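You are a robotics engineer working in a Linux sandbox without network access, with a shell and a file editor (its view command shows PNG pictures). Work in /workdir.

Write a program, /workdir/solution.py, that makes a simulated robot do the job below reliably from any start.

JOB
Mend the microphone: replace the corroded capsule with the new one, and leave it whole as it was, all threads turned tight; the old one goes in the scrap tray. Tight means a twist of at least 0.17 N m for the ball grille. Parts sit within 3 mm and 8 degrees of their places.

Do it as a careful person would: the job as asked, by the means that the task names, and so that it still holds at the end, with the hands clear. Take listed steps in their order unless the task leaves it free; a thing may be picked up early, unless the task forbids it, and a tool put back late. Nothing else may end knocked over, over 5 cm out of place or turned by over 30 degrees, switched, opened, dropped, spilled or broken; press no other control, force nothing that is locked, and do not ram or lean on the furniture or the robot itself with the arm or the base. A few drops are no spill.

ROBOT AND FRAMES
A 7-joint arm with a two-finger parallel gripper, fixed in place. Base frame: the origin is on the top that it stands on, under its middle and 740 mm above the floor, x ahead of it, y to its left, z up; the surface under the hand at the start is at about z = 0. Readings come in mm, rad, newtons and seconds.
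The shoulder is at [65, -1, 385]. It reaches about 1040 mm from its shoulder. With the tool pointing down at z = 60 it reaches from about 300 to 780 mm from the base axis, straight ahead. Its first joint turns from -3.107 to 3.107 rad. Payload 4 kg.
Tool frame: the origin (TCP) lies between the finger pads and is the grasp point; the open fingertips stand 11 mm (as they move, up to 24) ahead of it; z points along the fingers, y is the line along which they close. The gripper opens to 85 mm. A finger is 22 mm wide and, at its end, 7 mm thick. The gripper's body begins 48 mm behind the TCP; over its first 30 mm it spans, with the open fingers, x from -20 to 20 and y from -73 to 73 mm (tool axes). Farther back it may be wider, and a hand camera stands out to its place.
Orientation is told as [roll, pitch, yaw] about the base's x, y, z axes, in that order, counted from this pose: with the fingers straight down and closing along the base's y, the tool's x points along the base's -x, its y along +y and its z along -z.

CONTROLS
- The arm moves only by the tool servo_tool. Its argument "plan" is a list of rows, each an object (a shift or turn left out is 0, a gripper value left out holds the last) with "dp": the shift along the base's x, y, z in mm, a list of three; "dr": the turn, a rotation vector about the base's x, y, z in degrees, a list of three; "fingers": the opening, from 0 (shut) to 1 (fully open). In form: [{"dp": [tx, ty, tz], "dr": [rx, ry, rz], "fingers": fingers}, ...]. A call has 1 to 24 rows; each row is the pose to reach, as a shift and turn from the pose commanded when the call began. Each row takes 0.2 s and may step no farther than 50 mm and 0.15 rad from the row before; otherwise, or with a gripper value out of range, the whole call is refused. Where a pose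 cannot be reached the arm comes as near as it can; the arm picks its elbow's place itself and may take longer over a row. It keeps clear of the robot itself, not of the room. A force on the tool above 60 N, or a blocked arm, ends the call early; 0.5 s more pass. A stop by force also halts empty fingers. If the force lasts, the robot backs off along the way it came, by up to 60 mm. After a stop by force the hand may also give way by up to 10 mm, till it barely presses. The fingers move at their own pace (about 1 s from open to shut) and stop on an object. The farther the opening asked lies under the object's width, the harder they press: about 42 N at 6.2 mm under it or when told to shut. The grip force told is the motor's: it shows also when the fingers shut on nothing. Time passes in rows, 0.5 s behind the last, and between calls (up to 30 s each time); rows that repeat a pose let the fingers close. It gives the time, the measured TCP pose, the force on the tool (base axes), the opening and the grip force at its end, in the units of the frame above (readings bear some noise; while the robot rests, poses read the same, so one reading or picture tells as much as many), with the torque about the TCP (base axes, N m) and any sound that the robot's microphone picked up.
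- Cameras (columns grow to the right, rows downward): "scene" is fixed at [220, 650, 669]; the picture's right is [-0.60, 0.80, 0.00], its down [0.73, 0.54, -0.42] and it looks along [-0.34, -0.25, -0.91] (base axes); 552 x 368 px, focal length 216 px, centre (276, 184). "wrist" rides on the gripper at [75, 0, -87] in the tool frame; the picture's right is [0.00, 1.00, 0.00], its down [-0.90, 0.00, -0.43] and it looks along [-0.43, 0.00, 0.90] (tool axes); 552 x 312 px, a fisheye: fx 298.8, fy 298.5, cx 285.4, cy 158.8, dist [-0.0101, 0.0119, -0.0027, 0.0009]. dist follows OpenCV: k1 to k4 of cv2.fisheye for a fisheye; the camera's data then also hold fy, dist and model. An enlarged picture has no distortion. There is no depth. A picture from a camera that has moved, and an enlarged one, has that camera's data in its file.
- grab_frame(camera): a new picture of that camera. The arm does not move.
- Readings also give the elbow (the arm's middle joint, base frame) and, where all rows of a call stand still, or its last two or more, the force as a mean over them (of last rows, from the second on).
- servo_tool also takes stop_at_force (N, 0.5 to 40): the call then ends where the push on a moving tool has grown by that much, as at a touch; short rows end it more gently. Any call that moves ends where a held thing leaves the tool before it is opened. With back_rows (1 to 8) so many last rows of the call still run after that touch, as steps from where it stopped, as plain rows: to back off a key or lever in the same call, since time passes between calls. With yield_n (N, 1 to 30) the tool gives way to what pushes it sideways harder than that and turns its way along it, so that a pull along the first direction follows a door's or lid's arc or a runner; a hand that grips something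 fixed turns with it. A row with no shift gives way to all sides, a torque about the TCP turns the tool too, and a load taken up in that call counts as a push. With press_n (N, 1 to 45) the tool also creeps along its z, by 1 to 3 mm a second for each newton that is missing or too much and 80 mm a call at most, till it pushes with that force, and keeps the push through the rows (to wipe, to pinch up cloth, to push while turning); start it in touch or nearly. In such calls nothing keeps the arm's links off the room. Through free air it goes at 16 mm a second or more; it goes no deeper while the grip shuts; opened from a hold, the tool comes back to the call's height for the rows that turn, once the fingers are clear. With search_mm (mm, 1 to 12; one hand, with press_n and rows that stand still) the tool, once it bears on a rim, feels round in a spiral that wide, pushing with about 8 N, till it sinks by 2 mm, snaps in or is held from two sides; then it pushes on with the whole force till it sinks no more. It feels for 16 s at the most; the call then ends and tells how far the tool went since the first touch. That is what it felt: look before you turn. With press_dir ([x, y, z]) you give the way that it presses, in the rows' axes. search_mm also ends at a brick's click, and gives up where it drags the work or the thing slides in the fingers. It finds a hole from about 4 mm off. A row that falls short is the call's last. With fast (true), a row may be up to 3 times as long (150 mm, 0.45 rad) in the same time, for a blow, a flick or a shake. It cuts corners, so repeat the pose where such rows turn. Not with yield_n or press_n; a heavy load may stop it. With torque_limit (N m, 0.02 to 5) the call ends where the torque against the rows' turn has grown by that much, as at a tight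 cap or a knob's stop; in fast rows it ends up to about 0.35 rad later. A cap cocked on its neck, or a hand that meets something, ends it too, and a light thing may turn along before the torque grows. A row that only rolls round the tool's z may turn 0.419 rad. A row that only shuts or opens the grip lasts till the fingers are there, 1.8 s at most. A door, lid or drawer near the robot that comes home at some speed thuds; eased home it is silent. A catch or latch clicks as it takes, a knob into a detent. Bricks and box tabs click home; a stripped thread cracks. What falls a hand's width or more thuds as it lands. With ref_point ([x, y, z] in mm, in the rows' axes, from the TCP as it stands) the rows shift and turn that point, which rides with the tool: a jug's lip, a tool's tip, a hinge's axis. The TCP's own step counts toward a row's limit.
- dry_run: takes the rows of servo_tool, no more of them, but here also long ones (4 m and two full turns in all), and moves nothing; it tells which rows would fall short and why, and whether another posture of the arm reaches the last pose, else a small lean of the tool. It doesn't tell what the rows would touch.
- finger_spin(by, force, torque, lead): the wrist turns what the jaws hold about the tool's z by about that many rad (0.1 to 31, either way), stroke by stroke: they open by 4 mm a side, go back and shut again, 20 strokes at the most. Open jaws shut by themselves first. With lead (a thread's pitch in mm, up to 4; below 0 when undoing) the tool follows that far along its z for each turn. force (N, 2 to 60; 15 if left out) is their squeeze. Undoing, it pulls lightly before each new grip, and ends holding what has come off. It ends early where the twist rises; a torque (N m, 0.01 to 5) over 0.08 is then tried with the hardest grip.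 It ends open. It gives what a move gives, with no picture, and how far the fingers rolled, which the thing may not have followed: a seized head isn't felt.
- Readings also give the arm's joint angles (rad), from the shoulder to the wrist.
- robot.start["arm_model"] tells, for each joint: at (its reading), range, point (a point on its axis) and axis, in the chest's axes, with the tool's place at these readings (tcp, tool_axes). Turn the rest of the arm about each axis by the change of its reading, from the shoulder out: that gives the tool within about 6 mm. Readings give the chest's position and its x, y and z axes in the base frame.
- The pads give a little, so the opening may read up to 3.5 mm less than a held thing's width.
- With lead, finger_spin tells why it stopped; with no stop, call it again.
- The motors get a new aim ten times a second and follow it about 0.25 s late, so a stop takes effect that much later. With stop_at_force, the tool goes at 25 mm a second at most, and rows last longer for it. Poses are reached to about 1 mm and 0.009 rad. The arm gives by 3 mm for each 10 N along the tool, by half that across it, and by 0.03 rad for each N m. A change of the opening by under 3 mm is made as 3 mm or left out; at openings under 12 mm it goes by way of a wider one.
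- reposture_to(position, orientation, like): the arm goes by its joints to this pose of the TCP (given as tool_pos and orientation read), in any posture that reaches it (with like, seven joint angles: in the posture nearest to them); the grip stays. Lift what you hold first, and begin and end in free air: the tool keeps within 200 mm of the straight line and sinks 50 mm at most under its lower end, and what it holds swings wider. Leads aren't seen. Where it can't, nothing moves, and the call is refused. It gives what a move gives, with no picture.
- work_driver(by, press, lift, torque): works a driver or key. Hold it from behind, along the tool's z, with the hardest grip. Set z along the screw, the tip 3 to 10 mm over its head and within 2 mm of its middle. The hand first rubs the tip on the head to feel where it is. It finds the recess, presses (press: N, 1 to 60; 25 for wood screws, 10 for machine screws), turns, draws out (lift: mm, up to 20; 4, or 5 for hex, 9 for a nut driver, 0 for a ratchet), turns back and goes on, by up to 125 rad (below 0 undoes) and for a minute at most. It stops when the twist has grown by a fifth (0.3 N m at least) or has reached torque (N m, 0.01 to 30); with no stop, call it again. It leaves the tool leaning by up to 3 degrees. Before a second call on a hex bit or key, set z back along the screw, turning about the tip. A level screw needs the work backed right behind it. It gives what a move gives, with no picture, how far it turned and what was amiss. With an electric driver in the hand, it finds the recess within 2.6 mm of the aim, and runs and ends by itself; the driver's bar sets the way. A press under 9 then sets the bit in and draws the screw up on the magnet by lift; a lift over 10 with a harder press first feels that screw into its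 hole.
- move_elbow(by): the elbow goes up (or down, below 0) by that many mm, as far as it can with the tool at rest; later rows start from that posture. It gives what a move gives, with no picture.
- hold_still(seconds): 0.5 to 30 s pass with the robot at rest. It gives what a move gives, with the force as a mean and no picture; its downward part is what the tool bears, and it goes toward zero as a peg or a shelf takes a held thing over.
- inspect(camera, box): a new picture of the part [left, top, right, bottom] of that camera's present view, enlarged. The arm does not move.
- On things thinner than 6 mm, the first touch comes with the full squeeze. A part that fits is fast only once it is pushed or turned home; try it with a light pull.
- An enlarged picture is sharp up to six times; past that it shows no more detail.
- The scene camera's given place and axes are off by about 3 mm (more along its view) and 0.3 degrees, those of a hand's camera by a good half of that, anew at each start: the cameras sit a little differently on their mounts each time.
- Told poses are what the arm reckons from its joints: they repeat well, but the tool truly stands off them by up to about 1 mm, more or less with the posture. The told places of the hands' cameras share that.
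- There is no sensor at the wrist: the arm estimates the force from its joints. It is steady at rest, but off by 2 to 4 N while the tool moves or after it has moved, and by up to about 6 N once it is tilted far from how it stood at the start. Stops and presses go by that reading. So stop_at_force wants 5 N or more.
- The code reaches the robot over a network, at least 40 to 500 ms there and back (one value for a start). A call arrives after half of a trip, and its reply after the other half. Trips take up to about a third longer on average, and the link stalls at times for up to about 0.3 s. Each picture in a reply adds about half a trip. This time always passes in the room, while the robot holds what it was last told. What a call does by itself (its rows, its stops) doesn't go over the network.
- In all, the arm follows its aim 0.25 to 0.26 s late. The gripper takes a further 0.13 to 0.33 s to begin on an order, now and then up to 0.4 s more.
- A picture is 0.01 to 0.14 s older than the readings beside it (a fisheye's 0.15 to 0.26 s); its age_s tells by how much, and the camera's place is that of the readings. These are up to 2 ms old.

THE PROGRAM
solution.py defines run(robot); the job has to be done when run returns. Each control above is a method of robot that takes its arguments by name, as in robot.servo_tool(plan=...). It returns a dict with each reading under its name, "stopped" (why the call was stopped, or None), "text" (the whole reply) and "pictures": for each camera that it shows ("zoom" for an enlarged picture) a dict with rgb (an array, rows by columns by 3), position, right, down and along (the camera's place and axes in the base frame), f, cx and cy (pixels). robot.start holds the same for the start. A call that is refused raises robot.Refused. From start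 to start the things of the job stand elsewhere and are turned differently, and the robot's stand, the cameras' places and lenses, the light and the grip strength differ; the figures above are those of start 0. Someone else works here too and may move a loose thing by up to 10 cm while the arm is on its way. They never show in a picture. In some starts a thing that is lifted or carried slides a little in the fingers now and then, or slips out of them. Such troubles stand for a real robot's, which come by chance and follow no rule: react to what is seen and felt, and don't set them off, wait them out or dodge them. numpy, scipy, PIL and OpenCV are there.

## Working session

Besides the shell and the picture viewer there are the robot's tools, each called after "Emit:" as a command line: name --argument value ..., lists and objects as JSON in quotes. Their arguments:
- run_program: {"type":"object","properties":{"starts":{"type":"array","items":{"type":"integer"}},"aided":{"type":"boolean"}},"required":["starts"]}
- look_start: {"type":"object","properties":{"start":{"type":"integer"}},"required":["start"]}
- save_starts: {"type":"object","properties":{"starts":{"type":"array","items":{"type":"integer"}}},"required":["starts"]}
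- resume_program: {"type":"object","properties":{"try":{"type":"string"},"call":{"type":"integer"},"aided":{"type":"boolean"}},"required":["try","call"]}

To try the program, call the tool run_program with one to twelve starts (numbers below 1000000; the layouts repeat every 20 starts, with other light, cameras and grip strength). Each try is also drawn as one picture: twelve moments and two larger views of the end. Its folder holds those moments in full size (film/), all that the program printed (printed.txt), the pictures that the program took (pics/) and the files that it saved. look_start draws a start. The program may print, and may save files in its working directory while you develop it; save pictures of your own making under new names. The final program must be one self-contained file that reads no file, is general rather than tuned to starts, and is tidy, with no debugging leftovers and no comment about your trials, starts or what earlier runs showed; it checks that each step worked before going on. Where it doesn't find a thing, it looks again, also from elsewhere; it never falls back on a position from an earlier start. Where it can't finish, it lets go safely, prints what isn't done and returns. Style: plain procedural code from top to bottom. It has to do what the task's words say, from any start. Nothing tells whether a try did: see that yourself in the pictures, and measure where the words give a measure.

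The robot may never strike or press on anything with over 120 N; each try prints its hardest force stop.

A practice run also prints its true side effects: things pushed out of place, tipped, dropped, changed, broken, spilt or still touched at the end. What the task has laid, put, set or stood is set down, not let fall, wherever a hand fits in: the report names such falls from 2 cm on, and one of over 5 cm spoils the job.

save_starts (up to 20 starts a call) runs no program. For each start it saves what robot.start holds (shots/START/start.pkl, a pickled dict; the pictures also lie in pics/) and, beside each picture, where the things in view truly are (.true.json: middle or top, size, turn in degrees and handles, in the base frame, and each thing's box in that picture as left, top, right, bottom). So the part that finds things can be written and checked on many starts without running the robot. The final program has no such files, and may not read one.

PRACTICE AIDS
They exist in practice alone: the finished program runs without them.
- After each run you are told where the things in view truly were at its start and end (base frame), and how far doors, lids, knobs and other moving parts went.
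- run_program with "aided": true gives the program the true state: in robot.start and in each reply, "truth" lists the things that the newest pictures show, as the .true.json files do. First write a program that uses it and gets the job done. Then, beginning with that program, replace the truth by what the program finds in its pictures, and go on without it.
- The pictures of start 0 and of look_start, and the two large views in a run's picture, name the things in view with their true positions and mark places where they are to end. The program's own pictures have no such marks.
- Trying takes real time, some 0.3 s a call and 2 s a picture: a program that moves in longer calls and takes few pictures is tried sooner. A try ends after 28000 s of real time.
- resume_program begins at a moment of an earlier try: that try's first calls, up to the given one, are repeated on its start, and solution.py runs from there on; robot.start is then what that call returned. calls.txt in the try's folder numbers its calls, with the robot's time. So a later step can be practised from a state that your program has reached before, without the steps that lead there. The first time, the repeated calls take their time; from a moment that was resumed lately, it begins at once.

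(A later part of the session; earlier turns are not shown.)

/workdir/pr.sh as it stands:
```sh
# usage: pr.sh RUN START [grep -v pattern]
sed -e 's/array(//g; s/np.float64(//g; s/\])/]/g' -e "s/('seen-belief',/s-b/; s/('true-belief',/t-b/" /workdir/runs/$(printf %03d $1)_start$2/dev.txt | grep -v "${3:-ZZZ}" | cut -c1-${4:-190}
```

Emit:
run_program --starts '[2007,2001,2002,2003,2004,2005,2008,2009,2010,2011]' --aided true

```text
start 2007: the program ran to its end; ended at 1006 s after 433 calls; force stops 7, the hardest at 71 N; side effects: mic capsule old was dropped, not set down; picture: runs/059_start2007/film.png
truly, at the start (base frame, mm): new capsule middle [126.0, 548.0, 12.0], turned 10.0 degrees; ball grille middle [200.0, 570.0, 145.0], turned -90.0 degrees; scrap tray top [253.0, 424.0, 4.0], turned 43.0 degrees
truly, at the end (base frame, mm): pop filter middle [29.0, 609.0, 12.0], turned -76.0 degrees; new capsule middle [126.0, 548.0, 12.0], turned 10.0 degrees; ball grille middle [352.0, 548.0, 27.0], turned 105.0 degrees; corroded capsule middle [304.0, 550.0, 12.0], turned -22.0 degrees; scrap tray top [253.0, 424.0, 4.0], turned 43.0 degrees; scrap tray middle [253.0, 424.0, 11.0], turned 43.0 degrees; leaflet middle [537.0, 502.0, 133.0], turned -87.0 degrees
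Setback: the capsule does not come out. | HARNESS drops [ 52.  15. 184.] | Setback: the old capsule is no longer in the fingers. | Setback: the arm did not get there: stopped in row 3: the force on the tool passed its limit at 67 N | Setback: the arm did not get there: stopped in row 2: the force on the tool passed its limit at 67 N | Setback: the arm did not get there: stopped in row 3: the force on the tool passed its limit at 71 N | Setback: the arm did not get there: stopped in row 3: the force on the tool passed its limit at 71 N | Setback: the arm did not get there: stopped in row 3: the force on the tool passed its limit at 70 N | Setback: the arm did not get there: stopped in row 3: the force on the tool passed its limit at 68 N | Setback: the old capsule is no longer in the fingers. | Setback: the old capsule is nowhere to be seen within reach. | Stopped: the job is taking too long. | Not done: put the old capsule in the scrap tray. | cpu 217

start 2001: the program ran to its end; ended at 470 s after 230 calls; force stops 0; side effects: none; picture: runs/059_start2001/film.png
truly, at the start (base frame, mm): new capsule middle [698.0, 198.0, 12.0], turned 115.0 degrees; ball grille middle [580.0, 0.0, 145.0], turned 0.0 degrees; scrap tray top [487.0, 170.0, 4.0], turned -155.0 degrees; scrap tray middle [487.0, 170.0, 11.0], turned -155.0 degrees; leaflet middle [598.0, 353.0, 133.0], turned -1.0 degrees
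truly, at the end (base frame, mm): pop filter middle [573.0, -126.0, 12.0], turned -14.0 degrees; new capsule middle [698.0, 198.0, 12.0], turned 115.0 degrees; ball grille middle [635.0, 115.0, 27.0], turned -166.0 degrees; corroded capsule middle [525.0, -238.0, 16.0], turned 1.0 degrees; scrap tray top [561.0, -251.0, 4.0], turned 164.0 degrees; scrap tray middle [561.0, -251.0, 11.0], turned 164.0 degrees
HARNESS drops [-35.  -4. 184.] | Setback: the old capsule is no longer in the fingers. | HARNESS drops [-26.  53. 185.] | Setback: the old capsule is no longer in the fingers. | The microphone is mended. | cpu 50

start 2002: the program ran to its end; ended at 411 s after 173 calls; force stops 0; side effects: none; picture: runs/059_start2002/film.png
truly, at the start (base frame, mm): new capsule middle [478.0, 108.0, 12.0], turned -50.0 degrees; ball grille middle [509.0, 226.0, 145.0], turned -135.0 degrees; scrap tray top [661.0, 244.0, 4.0], turned -54.0 degrees
truly, at the end (base frame, mm): pop filter middle [444.0, 341.0, 12.0], turned -120.0 degrees; new capsule middle [478.0, 108.0, 12.0], turned -50.0 degrees; ball grille middle [579.0, 131.0, 27.0], turned 30.0 degrees; corroded capsule middle [663.0, 242.0, 16.0], turned 22.0 degrees; scrap tray top [662.0, 244.0, 4.0], turned -54.0 degrees; scrap tray middle [662.0, 244.0, 11.0], turned -54.0 degrees; leaflet middle [732.0, 11.0, 133.0], turned -145.0 degrees
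HARNESS drops [-11.  54. 184.] | Setback: the old capsule is no longer in the fingers. | HARNESS drops [-65.  -7. 184.] | Setback: the old capsule is no longer in the fingers. | The microphone is mended. | cpu 47

start 2003: the program ran to its end; ended at 1510 s after 719 calls; force stops 0; side effects: mic scrap tipped; mic capsule old is still touched; mic scrap is still touched; picture: runs/059_start2003/film.png
truly, at the start (base frame, mm): new capsule middle [208.0, 463.0, 12.0], turned 63.0 degrees; ball grille middle [100.0, 570.0, 145.0], turned -90.0 degrees; scrap tray top [231.0, 577.0, 4.0], turned -22.0 degrees; scrap tray middle [231.0, 577.0, 11.0], turned -22.0 degrees
truly, at the end (base frame, mm): pop filter middle [-116.0, 475.0, 12.0], turned -66.0 degrees; new capsule middle [186.0, 387.0, 12.0], turned 161.0 degrees; ball grille middle [-30.0, 575.0, 27.0], turned 106.0 degrees; corroded capsule middle [101.0, 575.0, 306.0], turned -69.0 degrees; scrap tray top [130.0, 529.0, 298.0], turned -139.0 degrees; scrap tray middle [134.0, 532.0, 304.0], turned -139.0 degrees; leaflet middle [438.0, 649.0, 133.0], turned -87.0 degrees
HARNESS drops [-45.  37. 185.] | Setback: the old capsule is no longer in the fingers. | HARNESS drops [ 32. -64. 186.] | Setback: the old capsule is no longer in the fingers. | Setback: the scrap tray is nowhere to be seen. | Setback: the old capsule could not be set down. | Setback: the old capsule could not be set down. | Setback: the old capsule could not be set down. | Setback: the old capsule could not be set down. | Setback: the old capsule could not be set down. | The hand did not withdraw: the old capsule could not be set down. | The hand did not withdraw: the old capsule could not be set down.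 | The hand did not withdraw: the old capsule could not be set down. | Not done: put the old capsule in the scrap tray. | cpu 222

start 2004: the program ran to its end; ended at 1031 s after 449 calls; force stops 0; side effects: mic capsule old was dropped, not set down; picture: runs/059_start2004/film.png
truly, at the start (base frame, mm): new capsule middle [263.0, 434.0, 12.0], turned 91.0 degrees; ball grille middle [150.0, 570.0, 145.0], turned -90.0 degrees; scrap tray top [242.0, 732.0, 4.0], turned -77.0 degrees
truly, at the end (base frame, mm): pop filter middle [25.0, 563.0, 12.0], turned -77.0 degrees; new capsule middle [263.0, 434.0, 12.0], turned 91.0 degrees; ball grille middle [279.0, 566.0, 27.0], turned 84.0 degrees; corroded capsule middle [145.0, 524.0, 27.0], turned -81.0 degrees; scrap tray top [242.0, 732.0, 4.0], turned -77.0 degrees; scrap tray middle [242.0, 732.0, 11.0], turned -77.0 degrees; leaflet middle [513.0, 469.0, 133.0], turned -104.0 degrees
HARNESS drops [ -4. -46. 184.] | Setback: the old capsule is no longer in the fingers. | Setback: the old capsule is not to be seen in the tray. | Setback: the old capsule is not to be seen in the tray. | Setback: the old capsule is not to be seen in the tray. | Setback: the old capsule is not to be seen in the tray. | Setback: the old capsule is not to be seen in the tray. | Setback: the old capsule is not to be seen in the tray. | Setback: the old capsule is not to be seen in the tray. | Setback: the old capsule is not to be seen in the tray. | Setback: the old capsule is not to be seen in the tray. | Setback: the old capsule is not to be seen in the tray. | Setback: the old capsule is not to be seen in the tray. | Setback: the old capsule is not to be seen in the tray. | Setback: the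 old capsule is not to be seen in the tray. | Setback: the old capsule is not to be seen in the tray. | Setback: the old capsule is not to be seen in the tray. | Setback: the old capsule is not to be seen in the tray. | Setback: the old capsule is not to be seen in the tray. | Stopped: the job is taking too long. | Not done: put the old capsule in the scrap tray. | cpu 278

start 2005: the program ran to its end; ended at 410 s after 180 calls; force stops 0; side effects: none; picture: runs/059_start2005/film.png
truly, at the start (base frame, mm): new capsule middle [227.0, 508.0, 12.0], turned -158.0 degrees; ball grille middle [150.0, 520.0, 145.0], turned -90.0 degrees; scrap tray top [211.0, 665.0, 4.0], turned -102.0 degrees
truly, at the end (base frame, mm): pop filter middle [55.0, 619.0, 12.0], turned -78.0 degrees; new capsule middle [231.0, 504.0, 12.0], turned -69.0 degrees; ball grille middle [25.0, 515.0, 27.0], turned 109.0 degrees; corroded capsule middle [211.0, 666.0, 16.0], turned 167.0 degrees; scrap tray top [211.0, 665.0, 4.0], turned -102.0 degrees; scrap tray middle [211.0, 665.0, 11.0], turned -102.0 degrees; leaflet middle [467.0, 402.0, 133.0], turned -106.0 degrees
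HARNESS drops [ 23. -18. 185.] | Setback: the old capsule is no longer in the fingers. | HARNESS drops [ 17.  21. 185.] | Setback: the old capsule is no longer in the fingers. | The microphone is mended. | cpu 49

start 2008: the program ran to its end; ended at 400 s after 179 calls; force stops 0; side effects: none; picture: runs/059_start2008/film.png
truly, at the start (base frame, mm): new capsule middle [317.0, 497.0, 12.0], turned 92.0 degrees; ball grille middle [150.0, 570.0, 145.0], turned -90.0 degrees; scrap tray top [254.0, 655.0, 4.0], turned 1.0 degrees
truly, at the end (base frame, mm): pop filter middle [248.0, 548.0, 12.0], turned -111.0 degrees; new capsule middle [317.0, 497.0, 12.0], turned 92.0 degrees; ball grille middle [26.0, 565.0, 27.0], turned 108.0 degrees; corroded capsule middle [256.0, 656.0, 16.0], turned -17.0 degrees; scrap tray top [255.0, 655.0, 4.0], turned 1.0 degrees; scrap tray middle [255.0, 655.0, 11.0], turned 1.0 degrees; leaflet middle [542.0, 481.0, 133.0], turned -96.0 degrees
HARNESS drops [ 61.  26. 185.] | Setback: the old capsule is no longer in the fingers. | HARNESS drops [  7.  72. 184.] | Setback: the old capsule is no longer in the fingers. | The microphone is mended. | cpu 47

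start 2009: the program ran to its end; ended at 1008 s after 446 calls; force stops 4, the hardest at 73 N; side effects: mic capsule old was dropped, not set down; picture: runs/059_start2009/film.png
truly, at the start (base frame, mm): new capsule middle [191.0, 659.0, 12.0], turned -7.0 degrees; ball grille middle [100.0, 570.0, 145.0], turned -90.0 degrees; scrap tray top [126.0, 826.0, 4.0], turned -122.0 degrees
truly, at the end (base frame, mm): pop filter middle [-24.0, 565.0, 12.0], turned -78.0 degrees; new capsule middle [191.0, 659.0, 12.0], turned -7.0 degrees; ball grille middle [244.0, 557.0, 27.0], turned 56.0 degrees; corroded capsule middle [205.0, 579.0, 12.0], turned -150.0 degrees; scrap tray top [126.0, 826.0, 4.0], turned -122.0 degrees; leaflet middle [483.0, 621.0, 133.0], turned -90.0 degrees; scrap tray middle [126.0, 826.0, 11.0], turned -122.0 degrees
HARNESS drops [  5. -24. 184.] | Setback: the old capsule is no longer in the fingers. | Setback: the old capsule could not be taken. | Setback: the arm did not get there: stopped in row 3: the force on the tool passed its limit at 66 N | Setback: the arm did not get there: stopped in row 2: the force on the tool passed its limit at 67 N | Setback: the arm did not get there: stopped in row 2: the force on the tool passed its limit at 66 N | Setback: the arm did not get there: stopped in row 2: the force on the tool passed its limit at 73 N | Setback: the old capsule is no longer in the fingers. | Setback: the fingers missed the old capsule. | Stopped: the job is taking too long. | Not done: put the old capsule in the scrap tray. | cpu 246

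start 2010: the program ran to its end; ended at 391 s after 169 calls; force stops 0; side effects: none; picture: runs/059_start2010/film.png
truly, at the start (base frame, mm): new capsule middle [319.0, 539.0, 12.0], turned 160.0 degrees; ball grille middle [200.0, 520.0, 145.0], turned -90.0 degrees; scrap tray top [388.0, 719.0, 4.0], turned -113.0 degrees
truly, at the end (base frame, mm): pop filter middle [74.0, 514.0, 12.0], turned -78.0 degrees; new capsule middle [319.0, 539.0, 12.0], turned 160.0 degrees; ball grille middle [329.0, 425.0, 27.0], turned 73.0 degrees; corroded capsule middle [395.0, 728.0, 16.0], turned 155.0 degrees; scrap tray top [388.0, 720.0, 4.0], turned -113.0 degrees; scrap tray middle [388.0, 720.0, 11.0], turned -113.0 degrees; leaflet middle [556.0, 381.0, 133.0], turned -91.0 degrees
HARNESS drops [ 56. -43. 185.] | Setback: the old capsule is no longer in the fingers. | HARNESS drops [  8. -66. 185.] | Setback: the old capsule is no longer in the fingers. | The microphone is mended. | cpu 40

start 2011: the program ran to its end; ended at 392 s after 181 calls; force stops 0; side effects: none; picture: runs/059_start2011/film.png
truly, at the start (base frame, mm): new capsule middle [487.0, -47.0, 12.0], turned 83.0 degrees; ball grille middle [368.0, 297.0, 145.0], turned -135.0 degrees; scrap tray top [462.0, 175.0, 4.0], turned -134.0 degrees; scrap tray middle [462.0, 175.0, 11.0], turned -134.0 degrees
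truly, at the end (base frame, mm): pop filter middle [346.0, 439.0, 12.0], turned -122.0 degrees; new capsule middle [487.0, -47.0, 12.0], turned 83.0 degrees; ball grille middle [513.0, 321.0, 27.0], turned 38.0 degrees; corroded capsule middle [459.0, 174.0, 16.0], turned 23.0 degrees; scrap tray top [462.0, 175.0, 4.0], turned -134.0 degrees; scrap tray middle [462.0, 175.0, 11.0], turned -134.0 degrees; leaflet middle [734.0, 106.0, 133.0], turned -135.0 degrees
HARNESS drops [ 72.  -5. 185.] | Setback: the old capsule is no longer in the fingers. | HARNESS drops [-36.  65. 185.] | Setback: the old capsule is no longer in the fingers. | The microphone is mended. | cpu 50
```

```bash
cd /workdir; sh pr.sh 59 2007 "room#\|tray \[" 210 | sed -n '/HARNESS/,$p' | head -75
```

```text
HARNESS drops [ 52.  15. 184.]
   #126 t300 servo_tool  | thud  [251.5, 586.1, 184.5] [1.9, -2.7, -0.8] 37.3
Setback: the old capsule is no longer in the fingers.
#127 t302 withdraw [] q [ 1.2  0.7  0.   2.   0.4 -0.2 -0.3]
#130 t307 take_stock [] q [ 1.2  0.8 -0.2  0.9  0.1  1.5  0. ]
   seated#133 socket [199.4 570.5 124. ] tilt 0.0 sh 0.99 | true None
   top#133 old capsule None | true ([304.0, 550.0, 12.0], 90)
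#133 t310 survey [] q [ 1.2  0.8 -0.2  1.2  0.1  1.2 -0.1]
   cand old capsule [([295.0, 536.0, 18.0], 0, 0), ([250.0, 426.0, 22.0], 0, 0), ([270.0, 391.0, 16.0], -30, 90)]
#142 t327 pick_up ['old capsule'] q [ 1.   0.8 -0.7  1.   0.5  1.4  2.1]
   grip old capsule any None bearing 66
#142 t327 survey [] q [ 1.   0.8 -0.7  1.   0.5  1.4  2.1]
   cand old capsule [([295.0, 536.0, 18.0], 0, 0), ([250.0, 426.0, 22.0], 0, 0), ([190.0, 421.0, 22.0], 0, 0)]
   grip old capsule any None bearing 66
   grip old capsule any (66, 0, 41.8, 2.5, 2.7)) bearing 66
   rest#155 old capsule None | true ([304.0, 550.0, 12.0], 90)
   grip old capsule any (88, 0, 41.8, 2.5, 3.3)) bearing 73
   rest#159 old capsule None | true ([304.0, 550.0, 12.0], 90)
   grip old capsule any (-15, 0, 58.60505362062291, 2.5, 8.5)) bearing 64
   rest#164 old capsule None | true ([304.0, 550.0, 12.0], 90)
   grip old capsule any (75, 0, 58.60505362062291, 2.5, 6.2)) bearing 60
   rest#168 old capsule None | true ([304.0, 550.0, 12.0], 90)
#168 t398 survey [] q [ 1.   0.9 -0.2  1.7  0.2  0.6  0.1]
   cand old capsule [([295.0, 541.0, 18.0], 0, 0), ([235.0, 406.0, 22.0], 0, 0), ([270.0, 446.0, 22.0], 0, 0)]
   grip old capsule any (397, 0, 41.8, 2.5, 3.6)) bearing 67
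   rest#219 old capsule None | true ([304.0, 550.0, 12.0], 90)
   grip old capsule any (395, 0, 41.800000000000004, 2.5, 2.6)) bearing 65
   rest#223 old capsule None | true ([304.0, 550.0, 12.0], 90)
   grip old capsule any None bearing 51
   grip old capsule any None bearing 61
   grip old capsule any None bearing 50
#223 t537 survey [] q [ 1.2  0.9  0.2  1.7 -0.2  0.6 -0.3]
   cand old capsule [([295.0, 536.0, 18.0], 0, 0), ([215.0, 621.0, 18.0], 0, 0), ([520.0, 276.0, 12.0], 90, 90)]
   grip old capsule any None bearing 76
   grip old capsule any None bearing 31
   grip old capsule any None bearing 79
   grip old capsule any (135, -20, 41.8, 2.5, 5.1)) bearing 75
   rest#238 old capsule [198.7 502.8   6.4] tilt 92.9 sh 0.68 | true ([304.0, 550.0, 12.0], 90)
   grip old capsule any (89, -20, 41.8, 8.399999999999999, 8.3)) bearing 75
   rest#243 old capsule [199.3 502.8   7.7] tilt 95.0 sh 0.68 | true ([304.0, 550.0, 12.0], 90)
   held#250 old capsule w 24.0 s-b [-1.7, -0.2,  3.9], 'turn -0.0') t-b [ 45.9, 104.5,  11.9], 'tilt', 95, 90)
   #252 t600 servo_tool stopped in row 3: the force on the tool passed its limit at 67 N (the readings are from af |   [199.8, 499.8, 27.4] [2.0, 0.2, 0.1] 24.0
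   held#253 old capsule w 24.0 s-b [-1. , -0.2, -0.4], 'turn -9.0') t-b [ 48. , 104.8,   7.7], 'tilt', 95, 90)
Setback: the arm did not get there: stopped in row 3: the force on the tool passed its limit at 67 N (the readings are from after the stop); the commanded pose is now the measured one.
#253 t600 withdraw [] q [ 1.1  1.  -0.2  1.9 -0.5 -0.1  0.9]
   #255 t604 servo_tool stopped in row 2: the force on the tool passed its limit at 67 N (the readings are from af |   [199.8, 499.8, 27.7] [0.2, -1.1, 0.0] 24.0
   held#256 old capsule w 24.0 s-b [-0.6, -0.2,  1.3], 'turn 0.0') t-b [ 48.9, 104.7,   7.9], 'tilt', 104, 90)
Setback: the arm did not get there: stopped in row 2: the force on the tool passed its limit at 67 N (the readings are from after the stop); the commanded pose is now the measured one.
#256 t604 withdraw [] q [ 1.1  1.  -0.2  1.9 -0.5 -0.1  0.9]
   #258 t607 servo_tool stopped in row 3: the force on the tool passed its limit at 71 N (the readings are from af |   [200.1, 499.9, 27.9] [0.3, -1.8, -0.1] 23.5
   held#259 old capsule w 23.5 s-b [-0.3, -0.1,  1. ], 'turn 0.0') t-b [ 49.1, 104.5,   7.7], 'tilt', 105, 90)
Setback: the arm did not get there: stopped in row 3: the force on the tool passed its limit at 71 N (the readings are from after the stop); the commanded pose is now the measured one.
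#259 t607 withdraw [] q [ 1.1  1.  -0.2  1.9 -0.5 -0.1  0.9]
   #261 t610 servo_tool stopped in row 3: the force on the tool passed its limit at 71 N (the readings are from af |   [200.2, 499.8, 28.3] [1.9, -1.5, -0.2] 23.5
   held#262 old capsule w 23.5 s-b [-0.6, -0.1,  1.2], 'turn 0.0') t-b [ 49.1, 104.5,   6.9], 'tilt', 105, 90)
Setback: the arm did not get there: stopped in row 3: the force on the tool passed its limit at 71 N (the readings are from after the stop); the commanded pose is now the measured one.
#262 t610 withdraw [] q [ 1.1  1.  -0.2  1.9 -0.5 -0.1  0.9]
   #264 t613 servo_tool stopped in row 3: the force on the tool passed its limit at 70 N (the readings are from af |   [200.3, 499.5, 28.6] [2.1, -1.5, 0.6] 22.7
   held#265 old capsule w 22.7 s-b [-0.6, -0.1,  1.8], 'turn 0.0') t-b [ 49.3, 104.3,   7.2], 'tilt', 105, 90)
Setback: the arm did not get there: stopped in row 3: the force on the tool passed its limit at 70 N (the readings are from after the stop); the commanded pose is now the measured one.
#265 t613 withdraw [] q [ 1.1  1.  -0.2  1.9 -0.5 -0.1  0.8]
   #267 t616 servo_tool stopped in row 3: the force on the tool passed its limit at 68 N (the readings are from af |   [200.3, 499.4, 28.8] [1.2, -1.5, -0.4] 22.4
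   held#268 old capsule w 22.4 s-b [-0.3,  0.1,  0.6], 'turn 0.0') t-b [ 49.7, 104.2,   6.6], 'tilt', 105, 90)
Setback: the arm did not get there: stopped in row 3: the force on the tool passed its limit at 68 N (the readings are from after the stop); the commanded pose is now the measured one.
#268 t616 withdraw [] q [ 1.1  1.  -0.2  1.9 -0.4 -0.   0.8]
   #270 t619 servo_tool stopped in row 3: the force on the tool passed its limit at 67 N (the readings are from af |   [201.0, 500.2, 30.9] [-0.6, -1.2, 4.0] 0.0
Setback: the old capsule is no longer in the fingers.
#270 t619 withdraw [] q [ 1.1  1.  -0.2  1.9 -0.4 -0.1  0.8]
#273 t625 take_stock [] q [ 1.4  0.6  0.1  1.3 -0.1  1.2  0.3]
   seated#276 socket [199.5 570.2 124. ] tilt 0.0 sh 0.99 | true None
   top#276 old capsule None | true ([304.0, 550.0, 12.0], 90)
#276 t628 survey [] q [ 1.4  0.8  0.2  1.2 -0.1  1.2  0.1]
   cand old capsule [([295.0, 536.0, 18.0], 0, 0), ([195.0, 511.0, 18.0], 0, 0), ([250.0, 426.0, 22.0], 0, 0)]
#285 t645 pick_up ['old capsule'] q [ 1.6  0.8  0.7  1.1 -0.5  1.5 -2.1]
   grip old capsule any None bearing 66
```

```bash
cd /workdir; sh pr.sh 59 2009 "room#\|tray \[" 210 | sed -n '/HARNESS/,$p' | head -120
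```

```text
HARNESS drops [  5. -24. 184.]
   #99 t243 servo_tool  | thud  [105.1, 546.4, 184.5] [0.7, 0.5, 1.7] 37.3
Setback: the old capsule is no longer in the fingers.
#100 t245 withdraw [] q [ 1.4  0.8 -0.2  1.4  0.2  0.9 -0.1]
#103 t249 take_stock [] q [ 1.3  0.6 -0.3  1.2  0.2  1.3 -0.1]
   seated#106 socket [ 99.9 570.4 124. ] tilt 0.0 sh 1.00 | true None
   top#106 old capsule None | true ([205.0, 579.0, 12.0], 90)
#106 t252 survey [] q [ 1.4  0.8 -0.2  1.2  0.2  1.1 -0.1]
   cand old capsule [([200.0, 586.0, 18.0], 0, 0), ([130.0, 826.0, 22.0], 0, 0), ([155.0, 801.0, 16.0], -30, 90)]
#115 t268 pick_up ['old capsule'] q [ 1.2  0.8 -0.8  1.1  0.5  1.4  2. ]
   grip old capsule any None bearing 77
#115 t268 survey [] q [ 1.2  0.8 -0.8  1.1  0.5  1.4  2. ]
   cand old capsule [([195.0, 586.0, 18.0], 0, 0), ([130.0, 826.0, 22.0], 0, 0), ([120.0, 801.0, 22.0], 0, 0)]
   grip old capsule any (137, 0, 41.8, 2.5, 4.0)) bearing 77
   rest#129 old capsule [205.1 579.5  11.9] tilt 90.0 sh 0.99 | true ([205.0, 579.0, 12.0], 90)
   grip old capsule any None bearing 76
#129 t319 survey [] q [ 1.2  1.1 -0.4  1.2  0.4  0.9  0.8]
   cand old capsule [([195.0, 586.0, 18.0], 0, 0), ([130.0, 826.0, 22.0], 0, 0), ([120.0, 801.0, 22.0], 0, 0)]
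   grip old capsule any (137, 0, 41.8, 2.5, 4.0)) bearing 77
   rest#145 old capsule [205.5 579.4  11.9] tilt 90.0 sh 0.98 | true ([205.0, 579.0, 12.0], 90)
   grip old capsule any None bearing 76
#145 t361 survey [] q [ 1.2  1.1 -0.3  1.2  0.4  0.9  0.8]
   cand old capsule [([130.0, 826.0, 22.0], 0, 0), ([120.0, 801.0, 22.0], 0, 0), ([130.0, 766.0, 16.0], 0, 90)]
   grip old capsule any (85, -40, 41.8, 2.5, 5.4)) bearing 85
   rest#160 old capsule None | true ([205.0, 579.0, 12.0], 90)
   grip old capsule any (101, -20, 41.800000000000004, 2.5, 5.8)) bearing 86
   rest#165 old capsule None | true ([205.0, 579.0, 12.0], 90)
   grip old capsule any (30, -20, 53.41332839871632, 8.399999999999999, 10.7)) bearing 85
   rest#169 old capsule None | true ([205.0, 579.0, 12.0], 90)
   grip old capsule any (137, 0, 41.8, 2.5, 4.0)) bearing 77
   rest#175 old capsule [205.5 579.6  11.9] tilt 90.0 sh 0.97 | true ([205.0, 579.0, 12.0], 90)
   grip old capsule any None bearing 76
#175 t425 survey [] q [ 1.1  1.1 -0.5  1.2  0.5  0.9  0.7]
   cand old capsule [([140.0, 851.0, 16.0], -120, 90), ([145.0, 786.0, 16.0], -30, 90), ([105.0, 781.0, 16.0], -90, 90)]
   grip old capsule any (60, -40, 41.80000000000001, 2.5, 9.5)) bearing 85
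   rest#190 old capsule None | true ([205.0, 579.0, 12.0], 90)
   grip old capsule any (60, -20, 55.0, 2.5, 8.2)) bearing 84
   rest#195 old capsule None | true ([205.0, 579.0, 12.0], 90)
   grip old capsule any (90, -20, 41.8, 2.5, 13.9)) bearing 87
   rest#200 old capsule None | true ([205.0, 579.0, 12.0], 90)
   grip old capsule any (135, -40, 47.17480984363007, 2.5, 9.2)) bearing 89
   rest#205 old capsule None | true ([205.0, 579.0, 12.0], 90)
   grip old capsule any (450, -40, 55.0, 2.5, 8.3)) bearing 83
   rest#210 old capsule None | true ([205.0, 579.0, 12.0], 90)
#210 t492 survey [] q [ 1.3  1.2 -0.2  1.2  0.3  0.1  0. ]
   cand old capsule [([175.0, 836.0, 16.0], -60, 90), ([95.0, 811.0, 22.0], 0, 0), ([415.0, 626.0, 18.0], 0, 0)]
   grip old capsule any (45, -40, 58.605053620622925, 2.5, 10.1)) bearing 82
   rest#263 old capsule None | true ([205.0, 579.0, 12.0], 90)
   grip old capsule any (433, -20, 41.8, 2.5, 11.8)) bearing 88
   rest#268 old capsule None | true ([205.0, 579.0, 12.0], 90)
   grip old capsule any None bearing 60
   grip old capsule any None bearing 55
   grip old capsule any (120, -40, 53.413328398716324, 2.5, 15.3)) bearing 87
   rest#273 old capsule None | true ([205.0, 579.0, 12.0], 90)
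#273 t631 survey [] q [ 1.1  1.4 -0.8  0.8  0.3  0.6  0.8]
   cand old capsule [([125.0, 911.0, 12.0], 180, 90), ([155.0, 891.0, 12.0], 180, 90), ([115.0, 621.0, 18.0], 0, 0)]
   grip old capsule any (450, -40, 55.0, 2.5, 22.7)) bearing 86
   rest#289 old capsule None | true ([205.0, 579.0, 12.0], 90)
   grip old capsule any (465, -40, 58.605053620622925, 2.5, 17.2)) bearing 84
   rest#294 old capsule None | true ([205.0, 579.0, 12.0], 90)
   grip old capsule any None bearing 85
   grip old capsule any (450, -40, 53.413328398716324, 2.5, 18.5)) bearing 86
   rest#299 old capsule None | true ([205.0, 579.0, 12.0], 90)
Setback: the old capsule could not be taken.
#299 t686 withdraw [] q [ 1.5  1.3 -0.   0.9 -0.1  0.3  0.2]
#302 t694 take_stock [] q [ 1.5  0.9  0.1  0.6 -0.1  1.6  0.1]
#304 t697 survey [] q [ 1.6  0.8  0.1  1.3 -0.1  1.1  0.1]
#313 t713 survey [] q [ 1.8  0.7  0.7  1.1 -0.4  1.4 -2.1]
   cand old capsule [([270.0, 541.0, 12.0], 30, 90), ([130.0, 826.0, 22.0], 0, 0), ([135.0, 1066.0, 12.0], 180, 90)]
#321 t725 pick_up ['old capsule'] q [ 1.3  0.7 -0.4  1.1  0.3  1.4  2.2]
   grip old capsule any None bearing 69
   grip old capsule any (85, -40, 41.8, 2.5, 7.4)) bearing 85
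   rest#326 old capsule None | true ([205.0, 579.0, 12.0], 90)
   grip old capsule any None bearing 86
   grip old capsule any (401, -40, 41.800000000000004, 2.5, 6.8)) bearing 86
   rest#330 old capsule None | true ([205.0, 579.0, 12.0], 90)
   grip old capsule any (131, -20, 41.8, 2.5, 5.8)) bearing 86
   rest#336 old capsule [ 99.1 502.8   6.5] tilt 93.4 sh 0.59 | true ([205.0, 579.0, 12.0], 90)
   grip old capsule any (89, -20, 41.80000000000001, 8.399999999999999, 11.8)) bearing 86
   rest#341 old capsule [ 99.9 503.4   7.7] tilt 95.9 sh 0.64 | true ([205.0, 579.0, 12.0], 90)
   held#346 old capsule w 23.9 s-b [-3.4,  0.3,  4.6], 'turn -2.5') t-b [ 72.3, 105.2,  21.4], 'tilt', 96, 90)
   #348 t782 servo_tool stopped in row 3: the force on the tool passed its limit at 66 N (the readings are from af |   [99.8, 500.2, 28.0] [2.9, 2.9, 1.3] 23.9
   held#349 old capsule w 23.9 s-b [-0.1,  0.3,  0.4], 'turn -0.0') t-b [ 75.6, 105.4,  16.5], 'tilt', 99, 90)
Setback: the arm did not get there: stopped in row 3: the force on the tool passed its limit at 66 N (the readings are from after the stop); the commanded pose is now the measured one.
#349 t782 withdraw [] q [ 1.4  1.  -0.   2.   0.1 -0.2  0. ]
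   #351 t785 servo_tool stopped in row 2: the force on the tool passed its limit at 67 N (the readings are from af |   [99.8, 500.1, 28.4] [1.5, 3.1, 0.1] 23.9
   held#352 old capsule w 23.9 s-b [0.1, 0.3, 0.5], 'turn -0.0') t-b [ 75.7, 105.4,  16.7], 'tilt', 99, 90)
Setback: the arm did not get there: stopped in row 2: the force on the tool passed its limit at 67 N (the readings are from after the stop); the commanded pose is now the measured one.
#352 t785 withdraw [] q [ 1.4  1.  -0.   2.   0.1 -0.2  0. ]
   #354 t788 servo_tool stopped in row 2: the force on the tool passed its limit at 66 N (the readings are from af |   [99.7, 499.9, 28.7] [3.2, 3.2, -3.8] 23.2
   held#355 old capsule w 23.2 s-b [-0.6,  0.4,  1.6], 'turn -0.0') t-b [ 75.9, 105.3,  16.6], 'tilt', 99, 90)
Setback: the arm did not get there: stopped in row 2: the force on the tool passed its limit at 66 N (the readings are from after the stop); the commanded pose is now the measured one.
#355 t788 withdraw [] q [ 1.4  1.  -0.   2.   0.1 -0.2  0. ]
   #357 t792 servo_tool stopped in row 2: the force on the tool passed its limit at 73 N (the readings are from af |   [99.7, 499.7, 29.2] [2.9, 3.2, -1.2] 22.8
   held#358 old capsule w 22.8 s-b [-0.8,  0.4,  1.8], 'turn 0.0') t-b [ 75.8, 105.2,  16.3], 'tilt', 99, 90)
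Setback: the arm did not get there: stopped in row 2: the force on the tool passed its limit at 73 N (the readings are from after the stop); the commanded pose is now the measured one.
#358 t792 withdraw [] q [ 1.4  1.  -0.   2.   0.1 -0.2  0. ]
   #359 t794 servo_tool stopped in row 4: the held thing left the tool; the commanded pose is now the measured one |   [99.4, 500.7, 60.4] [1.1, 2.2, 1.5] 0.0
Setback: the old capsule is no longer in the fingers.
#359 t794 withdraw [] q [ 1.4  0.9 -0.1  2.   0.1 -0.1  0. ]
#362 t800 take_stock [] q [ 1.4  0.5 -0.1  1.4  0.1  1.2  0. ]
   seated#365 socket [100.3 570.5 124. ] tilt 0.0 sh 0.99 | true None
   top#365 old capsule None | true ([205.0, 579.0, 12.0], 90)
#365 t803 survey [] q [ 1.4  0.8 -0.1  1.3  0.1  1.1 -0.1]
   cand old capsule [([200.0, 586.0, 18.0], 0, 0), ([85.0, 516.0, 18.0], 0, 0), ([130.0, 826.0, 22.0], 0, 0)]
#374 t819 pick_up ['old capsule'] q [ 1.2  0.8 -0.7  1.1  0.4  1.4  2.1]
   grip old capsule any None bearing 77
#374 t819 survey [] q [ 1.2  0.8 -0.7  1.1  0.4  1.4  2.1]
   cand old capsule [([195.0, 586.0, 18.0], 0, 0), ([95.0, 511.0, 18.0], 0, 0), ([130.0, 826.0, 22.0], 0, 0)]
   grip old capsule any (137, 0, 41.8, 2.5, 4.0)) bearing 77
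   rest#388 old capsule [204.9 579.4  11.9] tilt 90.0 sh 0.98 | true ([205.0, 579.0, 12.0], 90)
   grip old capsule any None bearing 76
#388 t870 survey [] q [ 1.2  1.1 -0.2  1.2  0.3  0.9  0.9]
   cand old capsule [([95.0, 511.0, 18.0], 0, 0), ([195.0, 586.0, 18.0], 0, 0), ([130.0, 826.0, 22.0], 0, 0)]
   grip old capsule any (131, -20, 41.8, 2.5, 5.8)) bearing 86
   rest#404 old capsule [ 99.  503.    6.4] tilt 93.2 sh 0.62 | true ([205.0, 579.0, 12.0], 90)
   grip old capsule any (119, -20, 53.396095116426594, 8.399999999999999, 15.5)) bearing 86
   rest#409 old capsule [ 99.1 503.    7.5] tilt 93.3 sh 0.62 | true ([205.0, 579.0, 12.0], 90)
Setback: the fingers missed the old capsule.
#416 t930 withdraw [] q [ 1.1  1.  -0.3  1.9 -0.1  0.   0.9]
```

```bash
cd /workdir; sh pr.sh 59 2003 "room#\|tray \[" 210 | sed -n '/HARNESS drops \[ 32/,$p' | head -50; echo ------; sh pr.sh 59 2004 "room#\|tray \[" 210 | sed -n '/HARNESS/,$p' | head -45
```

```text
HARNESS drops [ 32. -64. 186.]
   #129 t309 servo_tool  | thud  [131.2, 507.3, 185.6] [-0.9, -1.5, -3.0] 50.7
Setback: the old capsule is no longer in the fingers.
#130 t310 withdraw [] q [ 1.8  0.8  0.3  1.6  0.2  0.9 -1.8]
#133 t314 take_stock [] q [ 1.5  0.5  0.1  1.4 -0.1  1.2 -1.5]
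   seated#136 socket [ 99.4 571.5 124. ] tilt 0.0 sh 0.99 | true None
   top#136 old capsule None | true ([211.0, 524.0, 12.0], 90)
#136 t319 survey [] q [ 1.4  0.8 -0.2  1.2  0.2  1.1 -0.1]
   cand old capsule [([209.0, 526.0, 12.0], -30, 90), ([204.0, 586.0, 22.0], 0, 0), ([69.0, 566.0, 18.0], 0, 0)]
#145 t335 pick_up ['old capsule'] q [ 1.2  0.8 -0.8  1.1  0.5  1.4  2. ]
   grip old capsule any (-30, 0, 41.800000000000004, 8.399999999999999, 13.1)) bearing 74
   rest#151 old capsule [210.5 525.   11.9] tilt 90.0 sh 0.97 | true ([211.0, 524.0, 12.0], 90)
   grip old capsule any (341, 0, 47.17480984357358, 2.5, 12.4)) bearing 74
   rest#156 old capsule [210.5 524.6  11.9] tilt 90.0 sh 0.98 | true ([211.0, 524.0, 12.0], 90)
   held#163 old capsule w 26.3 s-b [1.8, 1.7, 1.7], 'turn -0.0') t-b [1.9, 2.8, 1. ], 'tilt', 90, 90)
#169 t387 survey [] q [ 1.2  0.9 -0.2  1.2  0.2  1.1 -0.1]
   tray None
#179 t404 survey [] q [ 1.1  0.8 -0.9  1.1  0.6  1.5  2. ]
   tray None
#187 t416 survey [] q [ 1.6  0.7  0.2  1.1 -0.1  1.4 -2.3]
   tray None
#222 t485 survey [] q [ 1.3  1.  -0.7  0.6  0.5  1.6  2.2]
   tray None
Setback: the scrap tray is nowhere to be seen.
#230 t498 withdraw [] q [ 1.7  0.7  0.3  1.1 -0.2  1.4 -2.2]
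#231 t500 set_down [] q [ 1.7  0.7  0.3  1.1 -0.2  1.4 -2.2]
   spot [229. 596.   0.] -61 0 9.7
   not bare [229.2 596.    0. ]
#235 t506 survey [] q [ 1.5  1.1  0.3  1.2 -0.4  1.  -2.1]
   tray None
   spot [229. 596.   0.] -61 0 11.7
   not bare [229.2 596.    0. ]
#250 t535 survey [] q [ 1.4  1.1  0.3  1.2 -0.3  1.  -2.1]
   tray None
   spot [244. 566.   0.] -63 0 12.0
   not bare [244.2 566.    0. ]
#265 t564 survey [] q [ 1.4  1.   0.3  1.3 -0.3  0.9 -2.1]
   tray None
   spot [199. 611.   0.] -58 0 13.1
   not bare [199.2 611.    0. ]
#280 t592 survey [] q [ 1.5  1.1  0.3  1.1 -0.3  1.  -2.2]
   tray None
Setback: the old capsule could not be set down.
#290 t608 withdraw [] q [ 1.1  0.8 -0.8  1.1  0.6  1.4  2. ]
#291 t610 set_down [] q [ 1.2  0.8 -0.8  1.   0.5  1.5  2. ]
   spot [199. 566.   0.] -44 0 13.3
   not bare [199.2 566.    0. ]
#296 t623 survey [] q [ 1.4  1.   0.2  1.3 -0.2  0.8 -2. ]
   tray None
   spot [229. 596.   0.] -61 0 13.7
------
HARNESS drops [ -4. -46. 184.]
   #92 t232 servo_tool  | thud  [145.5, 524.7, 184.4] [-0.3, 0.9, 0.1] 38.4
Setback: the old capsule is no longer in the fingers.
#93 t234 withdraw [] q [ 1.3  0.8 -0.2  1.5  0.2  0.9 -0.1]
#96 t238 take_stock [] q [ 1.3  0.6 -0.2  1.3  0.1  1.3 -0.1]
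   seated#99 socket [149.6 571.3 124. ] tilt 0.0 sh 1.00 | true None
   top#99 old capsule None | true ([145.0, 524.0, 27.0], 0)
#99 t241 survey [] q [ 1.3  0.8 -0.2  1.2  0.2  1.2 -0.1]
   cand old capsule [([244.0, 711.0, 22.0], 0, 0), ([239.0, 746.0, 16.0], -90, 90), ([279.0, 691.0, 16.0], -30, 90)]
   rest#113 old capsule None | true ([145.0, 524.0, 27.0], 0)
Setback: the old capsule is not to be seen in the tray.
#113 t277 withdraw [] q [ 1.2  1.  -0.2  1.   0.2  0.9 -0.1]
#116 t286 take_stock [] q [ 1.3  0.9 -0.2  0.6  0.1  1.6 -0.1]
   seated#119 socket [149.6 570.9 124. ] tilt 0.0 sh 1.00 | true None
   top#119 old capsule None | true ([145.0, 524.0, 27.0], 0)
#119 t289 survey [] q [ 1.3  0.8 -0.2  1.2  0.1  1.2 -0.1]
   cand old capsule [([244.0, 711.0, 22.0], 0, 0), ([239.0, 736.0, 22.0], 0, 0), ([224.0, 676.0, 22.0], -180, 180)]
   rest#133 old capsule None | true None
Setback: the old capsule is not to be seen in the tray.
#133 t322 withdraw [] q [ 1.2  1.  -0.2  1.   0.2  0.9 -0.1]
#136 t330 take_stock [] q [ 1.3  0.9 -0.1  0.6  0.1  1.6 -0. ]
   seated#139 socket [149.9 571.4 124. ] tilt 0.0 sh 0.99 | true None
   top#139 old capsule None | true ([145.0, 524.0, 27.0], 0)
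#139 t333 survey [] q [ 1.3  0.8 -0.2  1.2  0.1  1.2 -0.1]
   cand old capsule [([239.0, 736.0, 22.0], 0, 0), ([244.0, 711.0, 22.0], 0, 0), ([244.0, 761.0, 16.0], -120, 90)]
   rest#153 old capsule None | true ([145.0, 524.0, 27.0], 0)
Setback: the old capsule is not to be seen in the tray.
#153 t368 withdraw [] q [ 1.2  1.  -0.2  1.   0.2  0.9 -0.1]
#156 t377 take_stock [] q [ 1.3  0.9 -0.1  0.6  0.1  1.6 -0. ]
   seated#159 socket [149.9 571.  124. ] tilt 0.0 sh 0.99 | true None
   top#159 old capsule None | true ([145.0, 524.0, 27.0], 0)
#159 t380 survey [] q [ 1.3  0.8 -0.2  1.2  0.1  1.2 -0.1]
   cand old capsule [([239.0, 736.0, 22.0], 0, 0), ([244.0, 711.0, 22.0], 0, 0), ([144.0, 521.0, 18.0], 0, 0)]
   rest#173 old capsule None | true None
Setback: the old capsule is not to be seen in the tray.
#173 t414 withdraw [] q [ 1.2  1.  -0.2  1.   0.2  0.9 -0.1]
#176 t422 take_stock [] q [ 1.3  0.9 -0.1  0.6  0.1  1.6 -0. ]
   seated#179 socket [149.9 571.1 124. ] tilt 0.0 sh 1.00 | true None
   top#179 old capsule None | true ([145.0, 524.0, 27.0], 0)
#179 t426 survey [] q [ 1.3  0.8 -0.2  1.2  0.1  1.2 -0.1]
   cand old capsule [([239.0, 736.0, 22.0], 0, 0), ([244.0, 711.0, 22.0], 0, 0), ([244.0, 761.0, 16.0], -120, 90)]
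   rest#193 old capsule None | true ([145.0, 524.0, 27.0], 0)
Setback: the old capsule is not to be seen in the tray.
#193 t460 withdraw [] q [ 1.2  1.  -0.2  1.   0.2  0.9 -0.1]
#196 t468 take_stock [] q [ 1.3  0.9 -0.1  0.6  0.1  1.6 -0. ]
```

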